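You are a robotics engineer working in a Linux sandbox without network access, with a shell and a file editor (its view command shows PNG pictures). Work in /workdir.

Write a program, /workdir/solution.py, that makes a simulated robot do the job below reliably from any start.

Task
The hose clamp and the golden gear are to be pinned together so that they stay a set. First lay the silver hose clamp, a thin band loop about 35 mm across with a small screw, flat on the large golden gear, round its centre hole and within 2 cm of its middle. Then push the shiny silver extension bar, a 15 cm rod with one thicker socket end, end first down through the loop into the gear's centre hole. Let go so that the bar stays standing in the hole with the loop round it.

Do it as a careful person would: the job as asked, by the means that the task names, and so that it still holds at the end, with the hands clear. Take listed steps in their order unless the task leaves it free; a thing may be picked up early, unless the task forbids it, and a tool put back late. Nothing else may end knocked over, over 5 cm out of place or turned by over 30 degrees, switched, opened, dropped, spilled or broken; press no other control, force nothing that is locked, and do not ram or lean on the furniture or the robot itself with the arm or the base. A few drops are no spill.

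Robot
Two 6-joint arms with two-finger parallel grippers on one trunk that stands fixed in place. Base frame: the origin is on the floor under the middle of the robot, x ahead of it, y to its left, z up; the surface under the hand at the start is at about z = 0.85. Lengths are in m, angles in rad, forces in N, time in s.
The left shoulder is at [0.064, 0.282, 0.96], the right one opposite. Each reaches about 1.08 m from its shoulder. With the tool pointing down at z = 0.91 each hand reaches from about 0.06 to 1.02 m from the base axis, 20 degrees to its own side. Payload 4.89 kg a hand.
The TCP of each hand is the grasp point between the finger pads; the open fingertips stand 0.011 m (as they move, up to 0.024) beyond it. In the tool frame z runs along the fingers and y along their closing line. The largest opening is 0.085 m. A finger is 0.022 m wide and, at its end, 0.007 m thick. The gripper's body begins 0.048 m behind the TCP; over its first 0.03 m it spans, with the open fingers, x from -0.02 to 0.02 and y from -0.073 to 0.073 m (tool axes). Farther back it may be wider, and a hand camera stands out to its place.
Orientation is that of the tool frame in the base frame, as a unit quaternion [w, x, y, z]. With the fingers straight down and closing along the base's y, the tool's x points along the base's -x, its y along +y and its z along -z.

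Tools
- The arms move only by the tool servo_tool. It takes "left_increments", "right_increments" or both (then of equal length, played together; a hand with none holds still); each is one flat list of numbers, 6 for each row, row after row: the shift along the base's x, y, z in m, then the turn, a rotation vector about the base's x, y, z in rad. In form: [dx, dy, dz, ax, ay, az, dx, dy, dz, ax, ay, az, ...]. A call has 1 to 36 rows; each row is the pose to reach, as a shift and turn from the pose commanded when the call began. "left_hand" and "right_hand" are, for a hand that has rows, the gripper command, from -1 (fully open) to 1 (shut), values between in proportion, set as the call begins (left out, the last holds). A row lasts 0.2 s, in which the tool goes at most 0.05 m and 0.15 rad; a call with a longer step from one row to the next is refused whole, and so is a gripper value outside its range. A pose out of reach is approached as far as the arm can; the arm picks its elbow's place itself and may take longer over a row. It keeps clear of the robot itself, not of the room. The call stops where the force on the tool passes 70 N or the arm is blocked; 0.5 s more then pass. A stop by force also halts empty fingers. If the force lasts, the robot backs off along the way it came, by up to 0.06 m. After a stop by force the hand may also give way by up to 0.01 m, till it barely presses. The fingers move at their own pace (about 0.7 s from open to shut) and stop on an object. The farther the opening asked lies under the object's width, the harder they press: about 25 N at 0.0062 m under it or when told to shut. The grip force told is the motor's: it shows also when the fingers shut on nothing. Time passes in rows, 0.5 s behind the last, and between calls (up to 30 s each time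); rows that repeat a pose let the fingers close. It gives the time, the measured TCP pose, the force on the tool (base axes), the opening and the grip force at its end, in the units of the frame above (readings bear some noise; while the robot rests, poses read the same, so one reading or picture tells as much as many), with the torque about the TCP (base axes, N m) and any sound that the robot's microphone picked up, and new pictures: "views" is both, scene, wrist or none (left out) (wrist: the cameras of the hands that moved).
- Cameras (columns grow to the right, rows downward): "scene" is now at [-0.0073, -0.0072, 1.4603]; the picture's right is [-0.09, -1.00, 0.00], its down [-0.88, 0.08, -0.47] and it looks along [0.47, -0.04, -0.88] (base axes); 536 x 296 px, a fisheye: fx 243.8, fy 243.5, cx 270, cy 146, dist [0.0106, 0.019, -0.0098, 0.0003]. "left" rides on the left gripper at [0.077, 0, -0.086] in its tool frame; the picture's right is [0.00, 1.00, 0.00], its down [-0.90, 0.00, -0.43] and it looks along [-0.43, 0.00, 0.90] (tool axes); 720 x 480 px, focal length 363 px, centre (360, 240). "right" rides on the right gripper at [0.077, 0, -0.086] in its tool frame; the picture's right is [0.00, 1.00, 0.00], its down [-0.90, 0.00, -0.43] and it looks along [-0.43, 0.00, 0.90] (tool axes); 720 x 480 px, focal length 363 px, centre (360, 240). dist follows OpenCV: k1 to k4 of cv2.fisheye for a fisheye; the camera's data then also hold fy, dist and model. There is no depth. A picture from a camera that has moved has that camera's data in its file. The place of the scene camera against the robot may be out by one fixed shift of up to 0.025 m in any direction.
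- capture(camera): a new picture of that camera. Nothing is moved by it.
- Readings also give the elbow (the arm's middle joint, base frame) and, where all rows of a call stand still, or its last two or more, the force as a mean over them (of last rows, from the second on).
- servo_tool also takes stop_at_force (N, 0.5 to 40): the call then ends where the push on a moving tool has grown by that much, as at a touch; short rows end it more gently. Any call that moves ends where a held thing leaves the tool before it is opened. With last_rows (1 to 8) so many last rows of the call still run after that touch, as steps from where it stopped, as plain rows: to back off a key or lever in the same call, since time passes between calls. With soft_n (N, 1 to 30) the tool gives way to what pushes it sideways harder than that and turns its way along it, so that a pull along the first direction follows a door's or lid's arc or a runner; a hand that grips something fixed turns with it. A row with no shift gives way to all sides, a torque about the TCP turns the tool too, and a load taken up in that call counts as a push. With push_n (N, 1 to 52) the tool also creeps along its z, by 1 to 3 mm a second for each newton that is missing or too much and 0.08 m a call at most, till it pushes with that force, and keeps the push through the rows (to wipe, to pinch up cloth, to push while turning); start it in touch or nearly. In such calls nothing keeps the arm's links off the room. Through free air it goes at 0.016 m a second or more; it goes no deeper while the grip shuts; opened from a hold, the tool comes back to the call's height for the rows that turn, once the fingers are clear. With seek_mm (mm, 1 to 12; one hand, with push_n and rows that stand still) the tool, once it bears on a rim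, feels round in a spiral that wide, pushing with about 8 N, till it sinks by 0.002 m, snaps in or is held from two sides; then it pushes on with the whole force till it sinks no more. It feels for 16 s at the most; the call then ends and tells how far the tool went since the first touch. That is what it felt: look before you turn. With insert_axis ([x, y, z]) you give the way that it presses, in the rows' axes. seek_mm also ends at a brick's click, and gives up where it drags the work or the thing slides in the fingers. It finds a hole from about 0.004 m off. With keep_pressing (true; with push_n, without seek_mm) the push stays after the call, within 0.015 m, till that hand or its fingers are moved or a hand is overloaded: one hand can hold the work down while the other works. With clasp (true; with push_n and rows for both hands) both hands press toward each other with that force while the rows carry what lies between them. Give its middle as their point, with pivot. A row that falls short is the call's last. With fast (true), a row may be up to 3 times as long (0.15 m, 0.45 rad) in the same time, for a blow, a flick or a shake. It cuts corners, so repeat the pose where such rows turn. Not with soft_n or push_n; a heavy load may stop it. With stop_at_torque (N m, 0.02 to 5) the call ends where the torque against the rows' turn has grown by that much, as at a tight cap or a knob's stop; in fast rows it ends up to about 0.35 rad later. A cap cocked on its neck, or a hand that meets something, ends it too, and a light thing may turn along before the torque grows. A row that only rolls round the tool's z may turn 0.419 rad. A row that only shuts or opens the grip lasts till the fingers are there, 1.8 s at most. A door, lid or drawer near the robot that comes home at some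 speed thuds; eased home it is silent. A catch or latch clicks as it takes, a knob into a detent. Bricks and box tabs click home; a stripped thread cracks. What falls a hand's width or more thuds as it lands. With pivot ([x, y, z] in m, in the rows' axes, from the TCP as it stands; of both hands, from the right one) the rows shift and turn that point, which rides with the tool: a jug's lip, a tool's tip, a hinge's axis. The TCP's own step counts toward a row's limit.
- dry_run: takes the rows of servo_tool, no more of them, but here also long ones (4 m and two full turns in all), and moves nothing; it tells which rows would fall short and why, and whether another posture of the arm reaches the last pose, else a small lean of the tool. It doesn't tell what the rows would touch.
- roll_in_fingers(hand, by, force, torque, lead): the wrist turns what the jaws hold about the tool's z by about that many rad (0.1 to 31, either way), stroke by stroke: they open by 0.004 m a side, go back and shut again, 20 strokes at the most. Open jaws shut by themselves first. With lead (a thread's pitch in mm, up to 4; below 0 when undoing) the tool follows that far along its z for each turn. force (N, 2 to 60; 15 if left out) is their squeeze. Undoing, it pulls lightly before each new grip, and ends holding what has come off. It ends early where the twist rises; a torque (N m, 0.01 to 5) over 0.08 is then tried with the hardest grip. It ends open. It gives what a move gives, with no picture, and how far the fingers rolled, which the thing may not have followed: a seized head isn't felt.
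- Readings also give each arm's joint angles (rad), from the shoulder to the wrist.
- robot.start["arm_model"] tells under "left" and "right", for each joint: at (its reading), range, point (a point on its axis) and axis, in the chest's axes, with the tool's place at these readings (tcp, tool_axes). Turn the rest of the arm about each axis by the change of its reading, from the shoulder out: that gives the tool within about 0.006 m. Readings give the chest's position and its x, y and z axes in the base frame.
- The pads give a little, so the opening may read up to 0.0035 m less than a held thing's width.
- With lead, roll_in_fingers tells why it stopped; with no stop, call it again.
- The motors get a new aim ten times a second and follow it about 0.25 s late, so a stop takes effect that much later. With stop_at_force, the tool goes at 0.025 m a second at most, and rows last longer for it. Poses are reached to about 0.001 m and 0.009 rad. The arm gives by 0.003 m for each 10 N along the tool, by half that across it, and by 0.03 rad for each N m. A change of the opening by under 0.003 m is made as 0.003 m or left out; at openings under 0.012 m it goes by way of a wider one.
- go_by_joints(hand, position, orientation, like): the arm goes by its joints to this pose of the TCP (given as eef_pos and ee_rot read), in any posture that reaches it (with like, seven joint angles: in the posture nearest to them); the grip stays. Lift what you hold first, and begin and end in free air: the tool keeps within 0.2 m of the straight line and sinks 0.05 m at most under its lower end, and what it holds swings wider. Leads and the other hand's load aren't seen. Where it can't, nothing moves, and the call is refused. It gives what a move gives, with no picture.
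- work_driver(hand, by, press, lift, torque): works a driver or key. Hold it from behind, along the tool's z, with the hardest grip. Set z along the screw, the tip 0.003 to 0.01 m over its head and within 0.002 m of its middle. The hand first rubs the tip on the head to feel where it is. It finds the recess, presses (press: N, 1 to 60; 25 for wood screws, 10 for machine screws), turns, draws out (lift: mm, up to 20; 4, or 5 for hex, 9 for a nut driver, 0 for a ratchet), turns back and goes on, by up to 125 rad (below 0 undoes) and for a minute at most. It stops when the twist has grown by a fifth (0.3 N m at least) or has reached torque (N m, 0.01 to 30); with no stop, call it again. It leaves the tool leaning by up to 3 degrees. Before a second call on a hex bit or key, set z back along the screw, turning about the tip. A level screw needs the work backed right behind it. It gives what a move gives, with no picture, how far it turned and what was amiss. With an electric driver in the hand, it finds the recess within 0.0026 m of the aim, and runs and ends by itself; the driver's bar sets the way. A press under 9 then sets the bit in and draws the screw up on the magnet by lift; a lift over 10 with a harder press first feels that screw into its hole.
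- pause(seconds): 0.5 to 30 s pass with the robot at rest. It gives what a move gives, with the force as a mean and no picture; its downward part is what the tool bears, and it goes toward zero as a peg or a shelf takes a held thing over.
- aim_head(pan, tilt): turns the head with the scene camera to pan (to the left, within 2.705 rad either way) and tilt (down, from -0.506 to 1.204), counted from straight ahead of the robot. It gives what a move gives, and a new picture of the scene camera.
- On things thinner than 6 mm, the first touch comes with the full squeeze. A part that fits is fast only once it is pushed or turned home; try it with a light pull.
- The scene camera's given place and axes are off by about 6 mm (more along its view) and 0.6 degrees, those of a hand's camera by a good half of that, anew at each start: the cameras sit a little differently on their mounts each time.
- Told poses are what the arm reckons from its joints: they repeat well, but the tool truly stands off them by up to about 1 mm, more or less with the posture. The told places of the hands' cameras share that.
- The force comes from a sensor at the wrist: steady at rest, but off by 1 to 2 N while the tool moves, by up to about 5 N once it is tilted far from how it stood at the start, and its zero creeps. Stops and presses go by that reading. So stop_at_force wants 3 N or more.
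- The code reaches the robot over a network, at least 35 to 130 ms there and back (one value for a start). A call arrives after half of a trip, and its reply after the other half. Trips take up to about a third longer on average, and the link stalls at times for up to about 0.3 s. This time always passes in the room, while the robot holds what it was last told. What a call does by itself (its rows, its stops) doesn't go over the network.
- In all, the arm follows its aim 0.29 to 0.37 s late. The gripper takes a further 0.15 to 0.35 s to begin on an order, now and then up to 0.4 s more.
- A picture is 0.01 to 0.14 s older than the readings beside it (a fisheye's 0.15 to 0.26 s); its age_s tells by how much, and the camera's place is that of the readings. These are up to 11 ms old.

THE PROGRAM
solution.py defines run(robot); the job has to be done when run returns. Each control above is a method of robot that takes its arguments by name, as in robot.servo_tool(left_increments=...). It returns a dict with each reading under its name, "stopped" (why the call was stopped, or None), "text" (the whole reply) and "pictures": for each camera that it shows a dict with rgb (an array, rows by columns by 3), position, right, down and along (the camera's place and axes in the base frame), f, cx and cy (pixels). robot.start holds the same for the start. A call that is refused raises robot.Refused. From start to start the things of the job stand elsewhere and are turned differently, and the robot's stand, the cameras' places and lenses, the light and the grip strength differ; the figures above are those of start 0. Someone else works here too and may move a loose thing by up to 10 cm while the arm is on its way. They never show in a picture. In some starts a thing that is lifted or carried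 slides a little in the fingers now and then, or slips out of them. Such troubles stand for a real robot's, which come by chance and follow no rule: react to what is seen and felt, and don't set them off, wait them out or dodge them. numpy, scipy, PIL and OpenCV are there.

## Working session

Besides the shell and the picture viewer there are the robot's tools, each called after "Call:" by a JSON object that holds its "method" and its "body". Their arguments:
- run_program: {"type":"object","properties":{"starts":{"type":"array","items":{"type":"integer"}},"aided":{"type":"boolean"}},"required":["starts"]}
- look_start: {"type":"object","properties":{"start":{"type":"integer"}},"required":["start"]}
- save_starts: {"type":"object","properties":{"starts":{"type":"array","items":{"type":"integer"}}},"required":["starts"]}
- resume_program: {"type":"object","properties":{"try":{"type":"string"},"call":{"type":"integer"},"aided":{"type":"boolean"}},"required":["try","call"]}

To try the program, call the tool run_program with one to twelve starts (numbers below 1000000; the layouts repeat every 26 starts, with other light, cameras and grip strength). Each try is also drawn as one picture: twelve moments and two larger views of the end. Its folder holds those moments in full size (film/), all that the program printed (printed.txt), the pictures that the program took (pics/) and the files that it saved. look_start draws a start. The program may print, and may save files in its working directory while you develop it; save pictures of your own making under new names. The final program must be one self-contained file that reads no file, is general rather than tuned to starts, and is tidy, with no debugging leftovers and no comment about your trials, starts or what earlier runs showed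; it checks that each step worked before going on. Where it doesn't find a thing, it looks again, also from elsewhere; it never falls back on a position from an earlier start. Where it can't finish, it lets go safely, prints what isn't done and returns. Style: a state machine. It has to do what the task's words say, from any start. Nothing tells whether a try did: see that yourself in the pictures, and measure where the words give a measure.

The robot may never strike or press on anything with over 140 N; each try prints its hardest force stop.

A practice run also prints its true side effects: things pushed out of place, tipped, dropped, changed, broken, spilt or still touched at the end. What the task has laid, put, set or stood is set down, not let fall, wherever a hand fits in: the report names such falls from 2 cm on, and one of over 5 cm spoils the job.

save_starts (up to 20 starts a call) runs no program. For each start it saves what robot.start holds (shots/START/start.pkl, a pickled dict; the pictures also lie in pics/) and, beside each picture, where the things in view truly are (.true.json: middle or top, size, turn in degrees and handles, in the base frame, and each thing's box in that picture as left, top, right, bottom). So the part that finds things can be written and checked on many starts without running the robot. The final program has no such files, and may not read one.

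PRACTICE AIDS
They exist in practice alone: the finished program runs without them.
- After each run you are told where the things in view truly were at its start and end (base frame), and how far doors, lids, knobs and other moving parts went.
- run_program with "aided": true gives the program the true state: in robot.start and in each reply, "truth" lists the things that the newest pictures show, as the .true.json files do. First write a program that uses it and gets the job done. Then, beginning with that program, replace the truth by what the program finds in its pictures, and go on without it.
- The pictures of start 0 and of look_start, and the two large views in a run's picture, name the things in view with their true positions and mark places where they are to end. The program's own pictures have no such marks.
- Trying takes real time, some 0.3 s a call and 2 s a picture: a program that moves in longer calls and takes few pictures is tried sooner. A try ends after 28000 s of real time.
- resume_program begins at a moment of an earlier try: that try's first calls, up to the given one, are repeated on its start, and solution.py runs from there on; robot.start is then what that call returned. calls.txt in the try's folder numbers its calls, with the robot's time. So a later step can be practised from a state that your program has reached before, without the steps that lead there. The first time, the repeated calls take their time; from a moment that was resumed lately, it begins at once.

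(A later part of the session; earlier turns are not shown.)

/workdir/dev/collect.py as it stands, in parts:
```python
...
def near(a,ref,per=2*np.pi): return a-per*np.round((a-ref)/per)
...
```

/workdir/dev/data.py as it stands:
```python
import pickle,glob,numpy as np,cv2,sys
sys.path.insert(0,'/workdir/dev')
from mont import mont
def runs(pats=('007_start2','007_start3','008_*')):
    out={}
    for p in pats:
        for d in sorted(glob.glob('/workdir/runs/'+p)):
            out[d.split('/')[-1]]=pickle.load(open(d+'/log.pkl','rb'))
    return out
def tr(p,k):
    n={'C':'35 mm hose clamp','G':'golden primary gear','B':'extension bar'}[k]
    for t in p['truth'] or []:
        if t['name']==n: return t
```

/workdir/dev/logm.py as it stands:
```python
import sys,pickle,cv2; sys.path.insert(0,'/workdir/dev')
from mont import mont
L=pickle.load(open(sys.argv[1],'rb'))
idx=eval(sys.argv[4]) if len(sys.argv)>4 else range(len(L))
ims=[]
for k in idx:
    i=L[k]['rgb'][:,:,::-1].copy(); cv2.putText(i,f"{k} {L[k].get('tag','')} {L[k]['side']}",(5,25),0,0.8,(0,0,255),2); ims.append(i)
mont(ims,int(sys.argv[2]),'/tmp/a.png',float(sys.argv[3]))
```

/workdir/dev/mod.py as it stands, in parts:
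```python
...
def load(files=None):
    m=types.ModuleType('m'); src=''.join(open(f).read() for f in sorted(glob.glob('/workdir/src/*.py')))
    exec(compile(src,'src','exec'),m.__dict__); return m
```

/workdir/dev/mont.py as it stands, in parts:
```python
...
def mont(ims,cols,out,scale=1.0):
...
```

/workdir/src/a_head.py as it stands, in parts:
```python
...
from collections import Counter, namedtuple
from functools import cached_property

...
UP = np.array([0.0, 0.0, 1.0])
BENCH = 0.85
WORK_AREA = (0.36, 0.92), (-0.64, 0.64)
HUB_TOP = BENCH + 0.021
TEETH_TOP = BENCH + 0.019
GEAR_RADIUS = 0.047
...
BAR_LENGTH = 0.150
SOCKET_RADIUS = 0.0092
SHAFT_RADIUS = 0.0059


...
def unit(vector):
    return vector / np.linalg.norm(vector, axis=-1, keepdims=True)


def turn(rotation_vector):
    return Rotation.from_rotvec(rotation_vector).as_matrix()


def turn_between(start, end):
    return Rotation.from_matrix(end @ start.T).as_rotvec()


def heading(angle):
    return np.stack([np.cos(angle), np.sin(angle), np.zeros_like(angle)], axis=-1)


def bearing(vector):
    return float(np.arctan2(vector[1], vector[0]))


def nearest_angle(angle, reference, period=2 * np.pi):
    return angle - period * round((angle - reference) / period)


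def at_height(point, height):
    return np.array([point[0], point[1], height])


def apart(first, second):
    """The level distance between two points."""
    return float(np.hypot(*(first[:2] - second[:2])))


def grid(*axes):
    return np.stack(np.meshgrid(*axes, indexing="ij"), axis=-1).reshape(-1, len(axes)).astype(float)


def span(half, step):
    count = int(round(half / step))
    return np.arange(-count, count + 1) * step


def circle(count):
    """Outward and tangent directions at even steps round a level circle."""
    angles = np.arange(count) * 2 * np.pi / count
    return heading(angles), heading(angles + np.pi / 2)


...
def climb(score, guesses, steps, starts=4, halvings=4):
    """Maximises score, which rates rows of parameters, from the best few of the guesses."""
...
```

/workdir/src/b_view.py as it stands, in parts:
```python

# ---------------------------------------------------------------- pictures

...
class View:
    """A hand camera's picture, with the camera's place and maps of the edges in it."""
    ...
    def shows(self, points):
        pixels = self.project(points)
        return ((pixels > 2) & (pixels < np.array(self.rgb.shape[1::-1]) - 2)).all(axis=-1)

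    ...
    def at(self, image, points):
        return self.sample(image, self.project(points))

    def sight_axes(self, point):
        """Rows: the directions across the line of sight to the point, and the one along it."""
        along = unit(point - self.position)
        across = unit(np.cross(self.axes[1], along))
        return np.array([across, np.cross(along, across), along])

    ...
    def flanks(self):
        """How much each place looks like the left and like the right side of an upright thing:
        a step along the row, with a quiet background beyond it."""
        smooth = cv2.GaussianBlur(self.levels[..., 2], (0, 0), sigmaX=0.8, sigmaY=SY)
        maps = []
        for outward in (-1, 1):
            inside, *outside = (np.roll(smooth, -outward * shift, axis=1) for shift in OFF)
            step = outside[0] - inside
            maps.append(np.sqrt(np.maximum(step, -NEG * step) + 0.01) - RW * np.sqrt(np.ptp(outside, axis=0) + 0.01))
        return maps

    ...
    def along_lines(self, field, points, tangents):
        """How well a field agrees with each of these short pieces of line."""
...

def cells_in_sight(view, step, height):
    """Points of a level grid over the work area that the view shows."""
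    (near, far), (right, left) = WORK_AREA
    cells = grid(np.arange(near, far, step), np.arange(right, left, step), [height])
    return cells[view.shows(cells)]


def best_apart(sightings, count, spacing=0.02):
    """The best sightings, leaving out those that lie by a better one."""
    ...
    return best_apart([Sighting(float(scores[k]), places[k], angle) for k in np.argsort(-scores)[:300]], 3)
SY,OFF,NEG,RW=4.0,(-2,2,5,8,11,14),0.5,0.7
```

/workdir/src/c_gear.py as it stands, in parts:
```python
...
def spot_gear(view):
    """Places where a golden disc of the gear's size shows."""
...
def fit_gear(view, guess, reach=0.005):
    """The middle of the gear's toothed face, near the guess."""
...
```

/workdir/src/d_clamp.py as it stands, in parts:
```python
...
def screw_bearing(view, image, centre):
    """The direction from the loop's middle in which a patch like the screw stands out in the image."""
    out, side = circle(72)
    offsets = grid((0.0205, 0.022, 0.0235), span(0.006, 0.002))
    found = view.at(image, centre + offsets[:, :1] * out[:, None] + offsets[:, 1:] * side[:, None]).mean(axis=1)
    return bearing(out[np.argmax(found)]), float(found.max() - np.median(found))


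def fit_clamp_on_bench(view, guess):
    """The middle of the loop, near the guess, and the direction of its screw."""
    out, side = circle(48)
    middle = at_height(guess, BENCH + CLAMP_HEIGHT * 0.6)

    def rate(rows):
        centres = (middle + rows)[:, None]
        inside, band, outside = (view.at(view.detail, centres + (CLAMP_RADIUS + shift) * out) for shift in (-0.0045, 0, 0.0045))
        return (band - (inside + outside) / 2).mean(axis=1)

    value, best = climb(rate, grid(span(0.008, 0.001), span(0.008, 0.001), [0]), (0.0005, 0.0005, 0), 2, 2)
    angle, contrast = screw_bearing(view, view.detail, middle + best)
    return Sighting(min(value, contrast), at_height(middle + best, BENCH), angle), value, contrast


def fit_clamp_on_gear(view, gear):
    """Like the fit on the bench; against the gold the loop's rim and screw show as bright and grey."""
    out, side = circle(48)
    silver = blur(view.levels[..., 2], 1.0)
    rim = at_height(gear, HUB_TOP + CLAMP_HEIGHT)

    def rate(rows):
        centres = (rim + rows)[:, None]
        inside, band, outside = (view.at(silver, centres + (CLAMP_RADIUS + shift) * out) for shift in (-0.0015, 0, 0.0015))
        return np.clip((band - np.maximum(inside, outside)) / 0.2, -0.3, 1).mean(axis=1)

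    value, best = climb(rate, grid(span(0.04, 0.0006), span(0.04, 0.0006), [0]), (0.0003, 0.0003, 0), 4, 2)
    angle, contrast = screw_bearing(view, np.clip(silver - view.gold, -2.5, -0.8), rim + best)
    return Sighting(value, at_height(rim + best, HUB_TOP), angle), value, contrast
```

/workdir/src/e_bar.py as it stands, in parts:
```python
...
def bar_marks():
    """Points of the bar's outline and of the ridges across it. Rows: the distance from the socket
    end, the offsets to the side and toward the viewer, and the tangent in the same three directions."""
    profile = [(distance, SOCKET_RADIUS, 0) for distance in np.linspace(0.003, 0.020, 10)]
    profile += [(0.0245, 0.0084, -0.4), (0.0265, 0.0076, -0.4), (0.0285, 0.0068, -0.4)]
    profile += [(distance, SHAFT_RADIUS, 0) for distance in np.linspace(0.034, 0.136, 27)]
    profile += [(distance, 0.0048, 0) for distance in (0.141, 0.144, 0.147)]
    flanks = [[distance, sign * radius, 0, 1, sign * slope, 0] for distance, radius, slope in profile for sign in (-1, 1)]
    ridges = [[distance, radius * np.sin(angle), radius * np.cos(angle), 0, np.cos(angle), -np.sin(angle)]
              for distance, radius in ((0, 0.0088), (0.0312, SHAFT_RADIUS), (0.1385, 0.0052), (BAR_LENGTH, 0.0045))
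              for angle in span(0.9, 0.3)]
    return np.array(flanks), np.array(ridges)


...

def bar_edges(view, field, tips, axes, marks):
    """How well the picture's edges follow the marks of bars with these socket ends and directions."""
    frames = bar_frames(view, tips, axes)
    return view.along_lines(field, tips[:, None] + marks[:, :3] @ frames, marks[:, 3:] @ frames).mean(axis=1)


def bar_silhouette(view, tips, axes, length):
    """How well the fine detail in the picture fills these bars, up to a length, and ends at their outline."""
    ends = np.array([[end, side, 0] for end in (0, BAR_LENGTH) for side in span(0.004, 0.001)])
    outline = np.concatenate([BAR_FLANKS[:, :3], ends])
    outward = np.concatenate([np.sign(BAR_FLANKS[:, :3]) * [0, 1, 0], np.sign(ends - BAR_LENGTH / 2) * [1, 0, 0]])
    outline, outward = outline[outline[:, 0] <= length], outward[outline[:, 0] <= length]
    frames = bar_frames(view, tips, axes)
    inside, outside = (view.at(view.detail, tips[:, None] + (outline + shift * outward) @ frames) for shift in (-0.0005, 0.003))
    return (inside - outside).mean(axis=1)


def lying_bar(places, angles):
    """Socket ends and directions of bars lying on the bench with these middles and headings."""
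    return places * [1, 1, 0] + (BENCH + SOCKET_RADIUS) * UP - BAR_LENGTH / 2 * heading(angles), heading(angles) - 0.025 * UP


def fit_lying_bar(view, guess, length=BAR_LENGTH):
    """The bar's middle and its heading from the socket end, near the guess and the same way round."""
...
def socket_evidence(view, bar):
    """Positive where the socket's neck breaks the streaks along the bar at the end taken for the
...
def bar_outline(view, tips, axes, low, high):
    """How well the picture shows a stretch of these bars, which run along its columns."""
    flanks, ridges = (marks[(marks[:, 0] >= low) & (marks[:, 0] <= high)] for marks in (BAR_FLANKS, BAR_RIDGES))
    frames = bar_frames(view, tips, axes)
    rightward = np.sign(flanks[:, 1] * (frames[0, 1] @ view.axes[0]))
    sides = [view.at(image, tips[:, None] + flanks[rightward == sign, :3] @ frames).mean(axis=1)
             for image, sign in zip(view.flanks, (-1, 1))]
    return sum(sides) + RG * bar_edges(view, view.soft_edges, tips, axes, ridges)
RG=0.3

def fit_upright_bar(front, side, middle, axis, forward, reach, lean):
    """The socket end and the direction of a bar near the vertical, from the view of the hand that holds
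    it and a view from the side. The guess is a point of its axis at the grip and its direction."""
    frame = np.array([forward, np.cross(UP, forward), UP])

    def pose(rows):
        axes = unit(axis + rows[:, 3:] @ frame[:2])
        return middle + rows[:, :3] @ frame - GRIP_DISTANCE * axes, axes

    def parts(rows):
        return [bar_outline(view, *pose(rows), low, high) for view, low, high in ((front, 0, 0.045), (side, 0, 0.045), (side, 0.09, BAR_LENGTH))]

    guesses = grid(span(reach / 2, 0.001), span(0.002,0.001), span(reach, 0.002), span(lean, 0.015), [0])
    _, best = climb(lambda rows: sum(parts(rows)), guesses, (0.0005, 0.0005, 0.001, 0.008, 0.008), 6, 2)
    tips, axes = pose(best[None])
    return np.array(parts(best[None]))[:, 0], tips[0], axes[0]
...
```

```bash
cd /workdir && python - <<'E'
s=open('src/a_head.py').read()
s=s.replace('''SOCKET_RADIUS = 0.0092
SHAFT_RADIUS = 0.0059
''','''SOCKET_RADIUS = 0.0089
SHAFT_RADIUS = 0.0056
GRIP_DISTANCE = 0.065
''')
open('src/a_head.py','w').write(s)

s=open('src/b_view.py').read()
s=s.replace('sigmaY=SY','sigmaY=4.0').replace('for shift in OFF','for shift in (-2, 2, 5, 8, 11, 14)').replace('-NEG * step','-0.5 * step').replace('RW * np','0.7 * np').replace('SY,OFF,NEG,RW=4.0,(-2,2,5,8,11,14),0.5,0.7\n','')
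s=s.replace('''def cells_in_sight(view, step, height):
    """Points of a level grid over the work area that the view shows."""
    (near, far), (right, left) = WORK_AREA
    cells = grid(np.arange(near, far, step), np.arange(right, left, step), [height])
''','''def cells_in_sight(view, step, height):
    """Points of a level grid over the work area that the view shows."""
    cells = grid(*(np.arange(*limits, step) for limits in WORK_AREA), [height])
''')
open('src/b_view.py','w').write(s)

s=open('src/d_clamp.py').read()
s=s.replace('angle), value, contrast','angle)').replace('out, side = circle(48)','out, _ = circle(48)').replace('    angle, contrast = screw_bearing(view, np.clip','    angle, _ = screw_bearing(view, np.clip')
open('src/d_clamp.py','w').write(s)

s=open('src/c_gear.py').read()
s+='''

def find_gear_in(view):
    """The gear, wherever it is in the picture."""
    return fit_gear(view, spot_gear(view)[0].place, 0.01)
'''
open('src/c_gear.py','w').write(s)

s=open('src/e_bar.py').read()
s=s.replace('''        (near, far), (right, left) = WORK_AREA
        inside = (points[..., 0] > near) & (points[..., 0] < far) & (points[..., 1] > right) & (points[..., 1] < left)
''','''        inside = ((points[..., :2] > WORK_AREA[:, 0]) & (points[..., :2] < WORK_AREA[:, 1])).all(axis=-1)
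''')
s=s.replace('[(0.0245, 0.0084, -0.4), (0.0265, 0.0076, -0.4), (0.0285, 0.0068, -0.4)]','[(0.0235, 0.0081, -0.4), (0.0255, 0.0073, -0.4), (0.0275, 0.0064, -0.4)]')
s=s.replace('np.linspace(0.003, 0.020, 10)','np.linspace(0.002, 0.020, 10)').replace('np.linspace(0.034, 0.136, 27)','np.linspace(0.032, 0.136, 27)')
s=s.replace('((0, 0.0088), (0.0312, SHAFT_RADIUS), (0.1385, 0.0052), (BAR_LENGTH, 0.0045))','((0, 0.0085), (0.0297, SHAFT_RADIUS), (0.138, 0.0052), (BAR_LENGTH, 0.0045))')
s=s.replace('''    return sum(sides) + RG * bar_edges(view, view.soft_edges, tips, axes, ridges)
RG=0.3
''','''    return sum(sides) + 0.3 * view.along_lines(view.soft_edges, tips[:, None] + ridges[:, :3] @ frames, ridges[:, 3:] @ frames).mean(axis=1)

''')
a=s.index('def bar_edges'); b=s.index('def bar_silhouette'); s=s[:a]+s[b:]
s=s[:s.index('def fit_upright_bar')]+'''def fit_bar_in_air(stretches, tip, axis, sideways, ranges, pivot=GRIP_DISTANCE):
    """The score, the socket end and the direction of a bar that is held or stands, near the guess.

    Each stretch is a view and the distances from the socket end between which it shows the bar. The
    ranges bound the shifts forward, sideways and along the bar, and the leans forward and sideways.
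    """
    frame = np.array([np.cross(sideways, axis), sideways, axis])

    def pose(rows):
        axes = unit(axis + rows[:, 3:] @ frame[:2])
        return tip + rows[:, :3] @ frame + pivot * (axis - axes), axes

    def rate(rows):
        return np.mean([bar_outline(view, *pose(rows), low, high) for view, low, high in stretches], axis=0)

    coarse = np.array([0.001, 0.001, 0.002, 0.015, 0.015])
    value, best = climb(rate, grid(*map(span, ranges, coarse)), coarse / 2 * np.sign(ranges), 6, 2)
    tips, axes = pose(best[None])
    return value, tips[0], axes[0]
'''
open('src/e_bar.py','w').write(s)
E
sed -i 's/^WORK_AREA = .*/WORK_AREA = np.array([(0.36, 0.92), (-0.64, 0.64)])/' src/a_head.py
cat > src/f_arm.py <<'E'


# ---------------------------------------------------------------- the arms

Pose = namedtuple("Pose", "place yaw tilt")
FULL_OPENING = 0.0853


class Trouble(Exception):
    """A step did not go as it should."""


def attitude(yaw, tilt):
    """The tool's axes with the fingers leaning by tilt from straight down toward the heading yaw."""
    return turn(yaw * UP) @ turn([0, -tilt, 0]) @ np.diag([-1.0, 1.0, -1.0])


def shifted(pose, shift):
    return pose._replace(place=pose.place + shift)


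def pose_with(point_in_tool, place, yaw, tilt):
    """The pose that brings a point which rides with the tool to a place."""
    return Pose(place - attitude(yaw, tilt) @ point_in_tool, yaw, tilt)


def between(start, end, step, turn_step):
    turning = np.hypot(end.yaw - start.yaw, end.tilt - start.tilt)
    count = max(1, int(np.ceil(max(np.linalg.norm(end.place - start.place) / step, turning / turn_step))))
    return [Pose(*(old + (new - old) * (k + 1) / count for old, new in zip(start, end))) for k in range(count)]


def touching_pose(place, yaw, tilt, opening):
    """The pose in which the lowest edge of the fingertips, so far open, meets a surface at this place."""
    fingertip = np.interp(opening, (0.021, 0.0345, 0.05, 0.0645), (0.0243, 0.0234, 0.021, 0.0177))
    return pose_with(np.array([0.011 * np.sign(tilt), 0, fingertip]), place, yaw, tilt)


class Arm:
    """One arm with its gripper and camera. It keeps track of the pose last commanded, its aim."""

    def __init__(self, robot, side):
        self.robot, self.side = robot, side
        self.outward = 1 if side == "left" else -1
        self.base = np.array(robot.start["arm_model"][side]["point"][0])
        self.parked = Pose(np.array([0.42, 0.5 * self.outward, BENCH + 0.27]), 0.0, 0.0)
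        self.way_back = []
        self.read(robot.start)
        self.aim_here(0.0)
        view = View(robot.start["pictures"][side])
        self.camera = (view.position - self.place) @ self.axes
        self.camera_axes = view.axes @ self.axes
        self.camera_error = None

    def read(self, reply):
        self.place = np.array(reply[f"{self.side}_eef_pos"])
        self.axes = Rotation.from_quat(np.roll(reply[f"{self.side}_ee_rot"], -1)).as_matrix()
        self.opening = reply[f"{self.side}_opening"]

    def aim_here(self, about_yaw):
        yaw = nearest_angle(bearing(self.axes[:, 1]) - np.pi / 2, about_yaw)
        self.aim = Pose(self.place, yaw, np.arctan2(self.axes[:, 2] @ heading(yaw), -self.axes[2, 2]))
        self.aim_axes = self.axes

    def azimuth(self, place):
        return bearing(place - self.base)

    def rows(self, poses):
        steps = [np.append(pose.place - self.aim.place, turn_between(self.aim_axes, attitude(pose.yaw, pose.tilt)))
                 for pose in poses]
        return {f"{self.side}_increments": np.ravel(steps).tolist()}

    def reaches(self, *goals):
        poses = [pose for start, end in zip((self.aim,) + goals, goals) for pose in between(start, end, 0.15, 0.45)]
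        return len(poses) <= 36 and "fall short" not in self.robot.dry_run(**self.rows(poses))["text"]

    def play(self, poses, opening=None, **options):
        """One call of the servo. Tells whether it ran to its end."""
        if opening is not None:
            options[f"{self.side}_hand"] = 1 - 2 * opening / FULL_OPENING
        reply = self.robot.servo_tool(**self.rows(poses), **options)
        self.read(reply)
        self.aim = min(poses, key=lambda pose: np.linalg.norm(pose.place - self.place)) if reply["stopped"] else poses[-1]
        if reply["stopped"]:
            self.aim = self.aim._replace(place=at_height(self.aim.place, self.place[2]))
        self.aim_axes = attitude(self.aim.yaw, self.aim.tilt)
        astray = (np.linalg.norm(self.aim.place - self.place) > 0.002
                  or np.linalg.norm(turn_between(self.aim_axes, self.axes)) > 0.03)
        if astray:
            self.aim_here(self.aim.yaw)
        if self.way_back and self.opening < 0.004:
            self.way_back = []
            raise Trouble("the load slipped out of the fingers")
        return not (astray or reply["stopped"])

    def approach(self, goal, opening=None):
        """Goes in a straight line as far toward the goal as the arm can. Tells whether it got there."""
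        poses = between(self.aim, goal, 0.025 if self.way_back else 0.04, 0.11) + [goal]
        return all(self.play(poses[first:first + 24], opening) for first in range(0, len(poses), 24))

    def move(self, goal, opening=None):
        if not self.approach(goal, opening) and np.linalg.norm(goal.place - self.place) > 0.004:
            raise Trouble(f"the {self.side} arm did not get where it should")

    def lower(self, height, force=3.0):
        """Goes down slowly till it touches something, to this height at the most. Tells whether it touched."""
        poses = between(self.aim, self.aim._replace(place=at_height(self.aim.place, height)), 0.002, 0.1)
        return not all(self.play(poses[first:first + 36], stop_at_force=force) for first in range(0, len(poses), 36))

    def grip(self, opening):
        self.play([self.aim] * 5, opening)

    def take(self, touching, opening, widths):
        """Feels for the surface with the fingertips and shuts them just above it."""
        self.move(shifted(touching, 0.016 * UP), opening)
        if not self.lower(touching.place[2] - 0.008) or self.place[2] > touching.place[2] + 0.004:
            raise Trouble("the fingertips did not meet the surface where it should be")
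        self.move(shifted(self.aim, 0.002 * UP))
        self.grip(0)
        if not widths[0] < self.opening < widths[1]:
            self.grip(opening)
            raise Trouble("the fingers did not shut on the right width")
        self.way_back = [self.aim]

    def carry(self, *goals):
        """Moves the load, and remembers the way so that it can be put back."""
        for goal in goals:
            self.move(goal)
            self.way_back.append(goal)

    def let_go(self):
        self.way_back = []
        self.grip(min(max(self.opening + 0.016, 0.04), FULL_OPENING))

    def set_down(self, resting):
        self.move(shifted(resting, 0.03 * UP))
        self.lower(resting.place[2] - 0.004)
        self.let_go()

    def put_back(self):
        resting, *way = self.way_back
        self.approach(shifted(self.aim, max(way[-1].place[2] - self.place[2], 0) * UP) if way else self.aim)
        while len(self.way_back) > 1:
            self.approach(self.way_back.pop())
        self.set_down(resting)

    def park(self):
        if self.aim is not self.parked:
            if self.place[2] < BENCH + 0.11:
                self.approach(self.aim._replace(place=at_height(self.aim.place, BENCH + 0.11)))
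            self.approach(self.parked, FULL_OPENING)

    def viewpoint(self, point, distance, yaw, tilt, right=0.0, down=-0.2):
        """The pose that shows a point at this distance, so far right of and below the picture's middle."""
        return pose_with(self.camera + distance * unit(np.array([right, down, 1.0])) @ self.camera_axes, point, yaw, tilt)

    def view(self):
        """A new picture, with the camera's place put right once its error is known."""
        view = View(self.robot.capture(camera=self.side)["pictures"][self.side])
        if self.camera_error is not None:
            view.position += self.axes @ self.camera_error[:3]
            view.axes = view.axes @ turn(self.axes @ self.camera_error[3:]).T
        return view

    def look(self, point, distance, yaw, tilt=-0.1, **offsets):
        """Comes down on a viewpoint from above, and takes a picture."""
        goal = self.viewpoint(point, distance, yaw, tilt, **offsets)
        if apart(goal.place, self.place) > 0.15 and goal.place[2] < BENCH + 0.15:
            self.approach(shifted(goal, 0.06 * UP), FULL_OPENING)
        self.approach(goal, FULL_OPENING)
        return self.view()

    def calibrate(self, gear):
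        """Finds the camera's shift and turn on its mount from views of the gear, which must agree."""
        self.camera_error = None
        spreads = np.array([0.004] * 3 + [0.006] * 3 + [1.0] * 2)
        terms, gaps = [np.diag(1 / spreads)], [np.zeros(8)]
        for distance, swing, tilt, right, down in CALIBRATION_VIEWS:
            view = self.look(gear, distance, self.azimuth(gear) + swing, tilt, right=right, down=down)
            found = find_gear_in(view)
            if found.score > 0.22:
                weights = view.sight_axes(found.place) / np.array([[0.0004], [0.0004], [0.002]])
                by_turn = np.cross(self.axes.T, found.place - view.position).T
                terms.append(weights @ np.hstack([self.axes, by_turn, -np.eye(3)[:, :2]]))
                gaps.append(weights @ (gear - found.place))
        terms, gaps = np.vstack(terms), np.concatenate(gaps)
        solution = np.linalg.lstsq(terms, gaps, rcond=None)[0]
        if len(gaps) < 8 + 3 * 4 or np.abs(terms @ solution - gaps).max() > 4:
            raise Trouble(f"the {self.side} camera's views of the gear disagree")
        self.camera_error = solution[:6]


CALIBRATION_VIEWS = ((0.20, 0.0, -0.1, 0.0, -0.2), (0.15, 1.3, -0.1, 0.0, -0.1), (0.26, 0.3, 0.1, 0.45, -0.3),
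                     (0.16, -1.3, 0.0, -0.3, -0.25), (0.20, 0.0, 0.5, 0.0, -0.05))
E
cat > src/g_job.py <<'E'


# ---------------------------------------------------------------- the job

Grasp = namedtuple("Grasp", "arm touching upright facing")
VANTAGES = grid((0.56, 0.72), (0.0, 0.34, -0.34), [BENCH])
SEARCH_ROUNDS = ((0.34, 0.0, 1.0), (0.28, 0.5, 0.7), (0.40, -0.5, 0.5))
CLAMP_OPENING, CLAMP_WIDTHS = 0.05, (0.030, 0.039)
BAR_OPENING, BAR_WIDTHS = 0.033, (0.008, 0.0135)
MOST_VISITS = 12


class Hopeless(Exception):
    """The job cannot be finished."""


class Job:
    """The state machine. Each state is a method that returns the next one, or None at the end."""

    def __init__(self, robot):
        self.robot = robot
        self.arms = [Arm(robot, side) for side in ("left", "right")]
        views = [View(robot.start["pictures"][arm.side]) for arm in self.arms]
        self.last_seen = {spot: best_apart([found for view in views for found in spot(view)], 1)[0].place
                          for spot in (spot_gear, spot_clamp, spot_bar)}
        self.clamp_laid = False
        self.gear = self.clamp = self.bar = self.grasp = self.bar_in_hand = None

    def run(self):
        state, visits = self.find_gear, Counter()
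        try:
            while state:
                visits[state.__name__] += 1
                if visits[state.__name__] > MOST_VISITS:
                    raise Hopeless("the same step failed again and again")
                try:
                    state = state()
                except (Trouble, self.robot.Refused) as trouble:
                    print(f"{state.__name__}: {trouble}")
                    state = self.recover
        except Hopeless as reason:
            self.give_up(reason)

    def give_up(self, reason):
        for _ in self.arms:
            with suppress(Trouble, self.robot.Refused):
                self.recover()
        undone = "the bar is not in the gear" if self.clamp_laid else "neither the clamp nor the bar is in its place"
        print(f"Not done: {undone} ({reason}).")

    # ---- helpers

    def other(self, arm):
        return next(other for other in self.arms if other is not arm)

    def alone(self, arm):
        """Parks the other arm, so that this one has the bench to itself."""
        self.other(arm).park()
        return arm

    def by_nearness(self, *places):
        return sorted(self.arms, key=lambda arm: max(apart(arm.base, place) for place in places))

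    def look_at(self, place, distance):
        arm = self.alone(self.by_nearness(place)[0])
        return arm.look(place, distance, arm.azimuth(place))

    def search(self, name, spot, least, confirm):
        """Looks over the bench from one vantage point after another till a close look confirms a find."""
        hint = self.last_seen[spot]
        first = np.array([np.clip(hint[0], 0.54, 0.72), np.clip(hint[1], -0.45, 0.45), BENCH])
        for distance, yaw, strictness in SEARCH_ROUNDS:
            for vantage in [first] + sorted(VANTAGES, key=lambda vantage: apart(vantage, hint)):
                view = self.alone(self.by_nearness(vantage)[0]).look(vantage, distance, yaw, -0.2)
                for candidate in spot(view):
                    found = confirm(candidate) if candidate.score > least * strictness else None
                    if found:
                        self.last_seen[spot] = found.place
                        return found
        raise Hopeless(f"the {name} was not found")

    def free_spot(self, near, arms):
        """A place on bare bench, clear of the gear, that is in easy reach of these arms."""
        vantage = np.array([0.62, np.clip(near[1], -0.3, 0.3), BENCH])
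        view = self.alone(self.by_nearness(vantage)[0]).look(vantage, 0.36, 0.0, -0.2)
        patch = grid(span(0.09, 0.005), span(0.09, 0.005), [0])
        patch = patch[np.linalg.norm(patch, axis=1) < 0.09]
        spots = [spot for spot in cells_in_sight(view, 0.02, BENCH)
                 if apart(spot, self.gear) > 0.15 and all(0.45 < apart(spot, arm.base) < 0.76 for arm in arms)]
        if not spots:
            raise Trouble("there is no free spot in sight")

        def cost(spot):
            points = (spot + patch)[None]
            return np.mean(np.where(view.shows(points), view.at(view.not_bench, points), 1) > 0.6) + 0.3 * apart(spot, near)

        return min(spots, key=cost)

    def anchor(self, view):
        """Shifts a view so that the gear lies just where it is known to be. It must still be there."""
        found = fit_gear(view, self.gear)
        if found.score < 0.16 or apart(found.place, self.gear) > 0.008:
            raise Trouble("the gear is no longer where it was")
        across = view.sight_axes(self.gear)[:2]
        view.position += across @ (self.gear - found.place) @ across
        return view

    def clamp_is_round_hole(self, clamp, tolerance):
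        return clamp.score > 0.5 and apart(clamp.place, self.gear) < tolerance

    # ---- states: the gear

    def recover(self):
        for arm in sorted(self.arms, key=lambda arm: bool(arm.way_back)):
            if arm.way_back:
                arm.put_back()
            arm.park()
        return self.inspect_gear if self.gear is not None else self.find_gear

    def find_gear(self):
        def confirm(candidate):
            found = find_gear_in(self.look_at(candidate.place, 0.2))
            return found if found.score > 0.25 else None

        self.gear = at_height(self.search("gear", spot_gear, 0.4, confirm).place, TEETH_TOP)
        return self.inspect_gear

    def calibrate(self):
        for arm in self.by_nearness(self.gear):
            if arm.camera_error is None:
                self.alone(arm).calibrate(self.gear)
        return self.inspect_gear

    def inspect_gear(self):
        """Measures the gear, sees where the clamp is on it, and so decides what is left to do."""
        view = self.look_at(self.gear, 0.18)
        gear = find_gear_in(view)
        if gear.score < 0.25:
            return self.find_gear
        moved = apart(gear.place, self.gear) > 0.015
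        self.gear = self.last_seen[spot_gear] = at_height(gear.place, TEETH_TOP)
        if any(arm.camera_error is None for arm in self.arms):
            return self.calibrate
        if moved:
            return self.inspect_gear
        self.clamp = fit_clamp_on_gear(self.anchor(view), self.gear)
        self.clamp_laid = self.clamp_is_round_hole(self.clamp, 0.003)
        if self.clamp_laid:
            return self.find_bar
        return self.take_clamp if self.clamp.score > 0.5 else self.find_clamp

    # ---- states: the clamp

    def find_clamp(self):
        def confirm(candidate):
            found = fit_clamp_on_bench(self.look_at(candidate.place, 0.18), candidate.place)
            return found if found.score > 0.35 else None

        self.clamp = self.search("clamp", spot_clamp, 0.11, confirm)
        return self.take_clamp

    def clamp_poses(self, arm, goal):
        """Where the fingertips touch on either side of the clamp, and the poses that carry it low to the goal."""
        yaw = nearest_angle(self.clamp.angle, arm.azimuth(self.clamp.place), np.pi)
        touching = touching_pose(self.clamp.place, yaw, 0.0, CLAMP_OPENING)
        height = HUB_TOP + 0.036
        return touching, [Pose(at_height(place, height), yaw, 0.0) for place in (self.clamp.place, goal)]

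    def take_clamp(self):
        goal = at_height(self.gear, HUB_TOP)
        arm = self.alone(self.by_nearness(self.clamp.place, goal)[0])
        if not arm.reaches(*self.clamp_poses(arm, goal)[1]):
            goal = self.free_spot(self.gear, self.arms)
            arm = self.alone(self.by_nearness(self.clamp.place)[0])
        touching, _ = self.clamp_poses(arm, goal)
        arm.approach(shifted(touching, 0.09 * UP), CLAMP_OPENING)
        arm.move(shifted(touching, 0.05 * UP))
        if self.clamp.place[2] == BENCH:
            found = fit_clamp_on_bench(arm.view(), self.clamp.place)
        else:
            found = fit_clamp_on_gear(arm.view(), self.gear)
        if found.score < 0.3 or apart(found.place, self.clamp.place) > 0.006:
            raise Trouble("the clamp is no longer where it was")
        self.clamp = self.clamp._replace(place=found.place)
        touching, way = self.clamp_poses(arm, goal)
        arm.take(touching, CLAMP_OPENING, CLAMP_WIDTHS)
        resting = shifted(arm.aim, goal - self.clamp.place)
        self.last_seen[spot_clamp] = (goal + self.clamp.place) / 2
        arm.carry(*way)
        if goal[2] == BENCH:
            arm.set_down(resting)
            return self.recover
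        self.grasp = Grasp(arm, resting, None, None)
        return self.lay_clamp

    def lay_clamp(self):
        arm, height = self.grasp.arm, self.grasp.touching.place[2]
        if not arm.lower(height - 0.006):
            raise Trouble("the clamp did not meet the gear")
        self.anchor(arm.view())
        arm.let_go()
        arm.move(shifted(arm.aim, 0.05 * UP))
        return self.inspect_gear

    # ---- states: the bar

    def find_bar(self):
        def confirm(candidate):
            arm = self.alone(self.by_nearness(candidate.place)[0])
            across = nearest_angle(candidate.angle + np.pi / 2, arm.azimuth(candidate.place), np.pi)
            view = arm.look(candidate.place, 0.2, across)
            both_ways = [fit_lying_bar(view, candidate._replace(angle=candidate.angle + flip)) for flip in (0, np.pi)]
            found = max(both_ways, key=lambda bar: socket_evidence(view, bar))
            return found if found.score > 0.3 and socket_evidence(view, found) > 0.8 else None

        self.bar = self.search("bar", spot_bar, 0.2, confirm)
        self.grasp = self.plan_grasp()
        return self.take_bar if self.grasp else self.move_bar

    def grip_place(self, distance=GRIP_DISTANCE):
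        return at_height(self.bar.place, BENCH) + (distance - BAR_LENGTH / 2) * heading(self.bar.angle)

    def bar_seen_from(self, place, axes):
        """The lying bar's socket end and direction, in the frame of a tool at this place."""
        tip, axis = lying_bar(self.bar.place, self.bar.angle)
        return (tip - place) @ axes * [1, 0, 1], unit(axis @ axes * [1, 0, 1])

    def plan_grasp(self):
        """A grasp with the hand leaning toward the bar's thin end, from which the arm can stand it in the gear."""
        place = self.grip_place()
        if apart(place, self.gear) < GEAR_RADIUS + 0.04:
            return None
        between_arms = np.mean([arm.azimuth(self.gear) for arm in self.arms])
        for arm, tilt in itertools.product(self.by_nearness(place), (-0.61, -0.5)):
            middle = arm.azimuth(place) + 0.24 * arm.outward
            wanted = nearest_angle(self.bar.angle, middle)
            yaw = np.clip(wanted, middle - 2.92, middle + 2.92)
            touching = touching_pose(place, yaw, tilt, BAR_OPENING)
            pick = (shifted(touching, 0.07 * UP), touching, shifted(touching, 0.05 * UP))
            if abs(yaw - wanted) > 0.14 or not self.alone(arm).reaches(*pick):
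                continue
            held = self.bar_seen_from(touching.place, attitude(yaw, tilt))
            away = at_height(self.gear + unit(place - self.gear) * min(apart(place, self.gear), 0.2), HUB_TOP + 0.02)
            for swing, spot in itertools.product((0.8, 1.05, 0.55, 1.3), (away, at_height(self.gear, HUB_TOP + 0.045))):
                facing = between_arms - swing * arm.outward
                upright, inside = (upright_pose(held, tip, facing) for tip in (spot, at_height(self.gear, BENCH)))
                if arm.reaches(*pick, upright, shifted(inside, 0.05 * UP), inside, withdrawn(inside)):
                    return Grasp(arm, touching, upright, facing)
        return None

    def move_bar(self):
        """Lays the bar, taken from above, where and how a leaning hand can grasp it."""
        distances = sorted(np.arange(0.04, 0.135, 0.005), key=lambda distance: abs(distance - GRIP_DISTANCE))
        place = max(map(self.grip_place, distances), key=lambda place: min(apart(place, self.gear), GEAR_RADIUS + 0.035))
        arm = self.by_nearness(place)[0]
        goal = self.free_spot(place, [arm])
        yaw = nearest_angle(self.bar.angle, arm.azimuth(place), np.pi)
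        touching = touching_pose(place, yaw, 0.0, BAR_OPENING)
        self.alone(arm).approach(shifted(touching, 0.08 * UP), BAR_OPENING)
        arm.take(touching, BAR_OPENING, BAR_WIDTHS)
        across = nearest_angle(arm.azimuth(goal) + np.pi / 2, yaw, np.pi)
        resting = Pose(at_height(goal, arm.aim.place[2]), across, 0.0)
        arm.carry(shifted(arm.aim, 0.04 * UP), shifted(resting, 0.04 * UP))
        arm.set_down(resting)
        self.last_seen[spot_bar] = goal
        return self.recover

    def take_bar(self):
        arm, touching = self.alone(self.grasp.arm), self.grasp.touching
        arm.move(shifted(touching, 0.07 * UP), BAR_OPENING)
        found = fit_lying_bar(arm.view(), self.bar, 0.1)
        if found.score < 0.35 or apart(found.place, self.bar.place) > 0.008:
            raise Trouble("the bar is no longer where it was")
        arm.take(touching, BAR_OPENING, BAR_WIDTHS)
        tip, axis = self.bar_seen_from(arm.place, arm.axes)
        arm.carry(shifted(arm.aim, 0.04 * UP))
        score, found, _ = fit_bar_in_air([(arm.view(), 0, 0.04)], arm.place + arm.axes @ tip, arm.axes @ axis,
                                         arm.axes[:, 1], (0, 0.002, 0.024, 0, 0))
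        found = (found - arm.place) @ arm.axes
        if score < 0.3 or np.linalg.norm(found - tip) > 0.014:
            raise Trouble("the bar is not held where it should be")
        self.bar_in_hand = found, axis
        return self.bring_bar

    def bring_bar(self):
        """Turns the bar upright, holds it over the gear, and brings the other hand's camera to the side."""
        arm, facing = self.grasp.arm, self.grasp.facing
        arm.carry(self.grasp.upright)
        self.last_seen[spot_bar] = (self.gear + arm.place) / 2
        arm.carry(upright_pose(self.bar_in_hand, at_height(self.gear, HUB_TOP + 0.026), facing))
        watcher = self.other(arm)
        for tilt, distance, swing in itertools.product((0.9, 0.65, 0.4), (0.25, 0.28), (1.57, 1.8, 1.3, 2.05, 1.1)):
            pose = watcher.viewpoint(self.gear, distance, facing + swing * arm.outward, tilt, down=-0.3)
            if watcher.reaches(shifted(pose, 0.06 * UP), pose):
                watcher.move(shifted(pose, 0.06 * UP))
                watcher.move(pose)
                return self.align_bar
        raise Trouble("the other hand cannot get a view of the bar")

    def align_bar(self):
        """Brings the socket over the hole, measuring both in the same pictures."""
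        arm = self.grasp.arm
        goal = at_height(self.gear, HUB_TOP + 0.02)
        for _ in range(5):
            front, side = self.anchor(arm.view()), self.anchor(self.other(arm).view())
            if not self.clamp_is_round_hole(fit_clamp_on_gear(side, self.gear), 0.005):
                raise Trouble("the clamp is no longer round the hole")
            tip, axis = self.bar_in_hand
            score, tip, axis = fit_bar_in_air([(front, 0, 0.04), (side, 0, 0.04), (side, 0.09, BAR_LENGTH)],
                                              arm.place + arm.axes @ tip, arm.axes @ axis, arm.axes[:, 1],
                                              (0.007, 0.002, 0.016, 0.21, 0.005))
            if score < 0.3:
                raise Trouble("the bar is not seen in the hand")
            self.bar_in_hand = (tip - arm.place) @ arm.axes, axis @ arm.axes
            aligned = upright_pose(self.bar_in_hand, goal, self.grasp.facing)
            if not 0.5 < aligned.tilt < 1.25:
                raise Trouble("the bar has turned too far in the fingers")
            close = np.linalg.norm((tip - goal) * [1, 1, 0.4]) < 0.0015 and abs(aligned.tilt - arm.aim.tilt) < 0.03
            arm.move(aligned)
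            if close:
                return self.insert_bar
        raise Trouble("the bar does not stay over the hole")

    def insert_bar(self):
        arm = self.grasp.arm
        above = arm.aim
        bottom = above.place[2] - (HUB_TOP + 0.02 - BENCH)
        touched = arm.lower(bottom - 0.01, force=5.0)
        if not touched or arm.place[2] > bottom + 0.008:
            arm.move(shifted(above, 0.004 * UP))
            return self.align_bar
        self.anchor(self.other(arm).view())
        arm.let_go()
        arm.move(withdrawn(arm.aim))
        return self.check_bar

    def check_bar(self):
        arm = self.grasp.arm
        views = [self.anchor(each.view()) for each in self.arms]
        score, _, _ = fit_bar_in_air([(view, 0.035, BAR_LENGTH) for view in views], at_height(self.gear, BENCH), UP,
                                     arm.axes[:, 1], (0.001, 0.001, 0, 0.15, 0.15), pivot=0)
        if score < 0.3:
            raise Trouble("the bar does not stand in the gear")
        return self.finish

    def finish(self):
        for arm in self.arms:
            arm.park()
        print("Done: the bar stands in the gear's hole with the clamp round it.")


def upright_pose(bar_in_hand, tip_place, yaw):
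    """The pose in which the held bar hangs upright with its socket end at this place."""
    tip, axis = bar_in_hand
    return pose_with(tip, tip_place, yaw, np.arctan2(-axis[0], -axis[2]))


def withdrawn(pose):
    return shifted(pose, 0.04 * UP - 0.06 * heading(pose.yaw))


def run(robot):
    Job(robot).run()
E
sed -i 's/^from functools import cached_property/from contextlib import suppress\nfrom functools import cached_property/' src/a_head.py
cat > dev/hooks.py <<'E'


# ======== dev hooks
import pickle, time, builtins, traceback
_f = open('trace.txt', 'w'); LOG = []; _T = {}; _S = {'state': '', 'clock': 0}
def log(*a): builtins.print(*a, file=_f, flush=True)
def print(*a): log('>>>', *a); builtins.print(*a)
def _fmt(x):
    if isinstance(x, Sighting): return f"({x.score:.2f} {x.place.round(4)} {np.degrees(x.angle):.0f})"
    if isinstance(x, np.ndarray): return str(x.round(4))
    if isinstance(x, (tuple, list)): return '[' + ' '.join(map(_fmt, x)) + ']'
    if isinstance(x, (float, np.floating)): return f'{x:.3f}'
    return str(x)
def _wrap(name):
    f = globals()[name]
    def g(*a, **k):
        r = f(*a, **k); log('     ', name, _fmt(r))
        if name == 'fit_bar_in_air': LOG.append(dict(tag='airfit', views=[(v.index, v.position.copy(), v.axes.copy(), lo, hi) for v, lo, hi in a[0]], args=a[1:], kw=k, result=r))
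        return r
    g.__name__ = name; globals()[name] = g
for _n in 'spot_gear spot_clamp spot_bar fit_gear fit_clamp_on_bench fit_clamp_on_gear fit_lying_bar socket_evidence fit_bar_in_air'.split(): _wrap(_n)
def _state(name):
    f = getattr(Job, name)
    def g(self):
        _S['state'] = name; log('==', name, 't=%.0f' % _S['clock'], 'cpu=%.0f' % time.process_time()); return f(self)
    g.__name__ = name; setattr(Job, name, g)
for _n in STATES: _state(_n)
_read = Arm.read
def _r(self, reply):
    _read(self, reply); _S['clock'] = reply.get('clock', 0); self.reply = reply
Arm.read = _r
_play = Arm.play
def _p(self, poses, opening=None, **o):
    r = None
    try:
        r = _play(self, poses, opening, **o); return r
    finally:
        e = self.reply; g = poses[-1]
        log('  ', self.side[0], len(poses), g.place.round(4), '%.2f %.2f' % (g.yaw, g.tilt), 'err', ((self.place - g.place) * 1000).round(1), 'open', self.opening, 'F', e[self.side + '_wrist_force'], o.get('stop_at_force', ''), '' if r else ('NOT ' + str(e['stopped'])[:70] + (e['text'][-200:] if 'short' in e['text'] else '')), [l for l in e['text'].split('\n') if 'sound' in l.lower() or 'thud' in l] or '')
Arm.play = _p
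_reaches = Arm.reaches
def _re(self, *g):
    r = _reaches(self, *g); log('   reaches', self.side, r, _fmt(tuple(g[-1]))); return r
Arm.reaches = _re
_cal = Arm.calibrate
def _c(self, g):
    _cal(self, g); log('   calibrated', self.side, (self.camera_error * 1000).round(1))
Arm.calibrate = _c
_view = Arm.view
def _v(self):
    cap = self.robot.capture; got = {}
    class P:
        def capture(s, **k): got['r'] = cap(**k); return got['r']
    rb = self.robot; self.robot = P()
    try: v = _view(self)
    finally: self.robot = rb
    r = got['r']; pic = dict(r['pictures'][self.side]); v.index = len(LOG)
    pic.update(tag=_S['state'], p=self.place, R=self.axes, side=self.side, truth=r.get('truth'), opening=self.opening, position=v.position.copy(), right=v.axes[0], down=v.axes[1], along=v.axes[2])
    pic['png'] = cv2.imencode('.png', pic.pop('rgb'))[1]
    LOG.append(pic)
    log('   pic', v.index, self.side, [(t['name'].split()[-1], t['centre'], t['yaw'], t['tilt']) for t in r.get('truth') or [] if t['name'] in ('35 mm hose clamp', 'golden primary gear', 'extension bar')])
    return v
Arm.view = _v
_run = run
def run(robot):
    try: _run(robot)
    except Exception: log(traceback.format_exc()); raise
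    finally: pickle.dump(LOG, open('log.pkl', 'wb'))
E
cat > build.sh <<'E'
#!/bin/bash
cd /workdir; cat src/*.py > solution.py
if [ "$1" = dev ]; then
python - <<'P' >> solution.py
import re
s=open('/workdir/src/g_job.py').read(); s=s[s.index('# ---- states'):]
names=set(re.findall(r'self\.(\w+)\b(?!\()',s))&set(re.findall(r'def (\w+)\(self\)',s))
print('STATES=',sorted(names))
P
cat dev/hooks.py >> solution.py; fi
python -c "import ast;ast.parse(open('/workdir/solution.py').read())"; wc -l solution.py
E
chmod +x build.sh; ./build.sh dev; grep STATES= solution.py; python - <<'E'
s=open('/workdir/dev/data.py').read()
if 'def unpack' not in s:
    s=s.replace("pickle.load(open(d+'/log.pkl','rb'))","unpack(d+'/log.pkl')")+'''
class Pic(dict):
    def __missing__(s,k):
        if k=='rgb': return cv2.imdecode(s['png'],1)
        raise KeyError(k)
def unpack(f): return [Pic(p) for p in pickle.load(open(f,'rb'))]
'''
    open('/workdir/dev/data.py','w').write(s)
open('/workdir/dev/logm.py','w').write('''import sys,pickle,cv2; sys.path.insert(0,'/workdir/dev')
from data import *
L=unpack(sys.argv[1])
idx=eval(sys.argv[4]) if len(sys.argv)>4 else range(len(L))
ims=[]
for k in idx:
    if k>=len(L) or 'side' not in L[k]: continue
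    i=L[k]['rgb'][:,:,::-1].copy(); cv2.putText(i,f"{k} {L[k].get('tag','')} {L[k]['side']}",(5,25),0,0.8,(0,0,255),2); ims.append(i)
mont(ims,int(sys.argv[2]),'/tmp/a.png',float(sys.argv[3]))
''')
E
```

```text
1106 solution.py
STATES= ['align_bar', 'bring_bar', 'calibrate', 'check_bar', 'find_bar', 'find_clamp', 'find_gear', 'finish', 'insert_bar', 'inspect_gear', 'lay_clamp', 'move_bar', 'recover', 'take_bar', 'take_clamp']
```

Call:
{"method": "run_program", "body": {"starts": [0], "aided": true}}

```text
start 0: the program ran to its end; ended at 196 s after 112 calls; force stops 0; side effects: none; picture: runs/010_start0/film.png
truly, at the start (base frame, m): 35 mm hose clamp middle [0.568, -0.075, 0.854], turned -85.0 degrees; golden primary gear middle [0.545, 0.067, 0.86], turned 151.0 degrees; extension bar middle [0.656, 0.009, 0.859], turned -89.0 degrees; M10 x 105 head bolt middle [0.904, -0.076, 0.86], turned -129.0 degrees; black wire connector middle [0.903, -0.057, 0.858], turned -141.0 degrees; M10 x 105 head bolt middle [0.922, -0.209, 0.86], turned -77.0 degrees; M10 x 105 head bolt middle [0.929, -0.163, 0.86], turned -77.0 degrees; M6 x 22 flange bolt middle [0.94, -0.123, 0.857], turned -153.0 degrees; M6 x 51 flange bolt middle [0.944, -0.159, 0.857], turned -63.0 degrees; M5 x 15 flange bolt middle [0.946, -0.238, 0.857], turned -178.0 degrees
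truly, at the end (base frame, m): 35 mm hose clamp middle [0.545, 0.063, 0.875], turned -85.0 degrees; golden primary gear middle [0.545, 0.067, 0.86], turned 151.0 degrees; extension bar middle [0.544, 0.066, 0.925], turned -129.0 degrees
truly, parts that move: oil pump gear turns from 0 (shut) to 360 (open) degrees: -0 at the start, -0 to -0 on the way, -0 at the end
take_bar: the fingertips did not meet the surface where it should be
Done: the bar stands in the gear's hole with the clamp round it.
```

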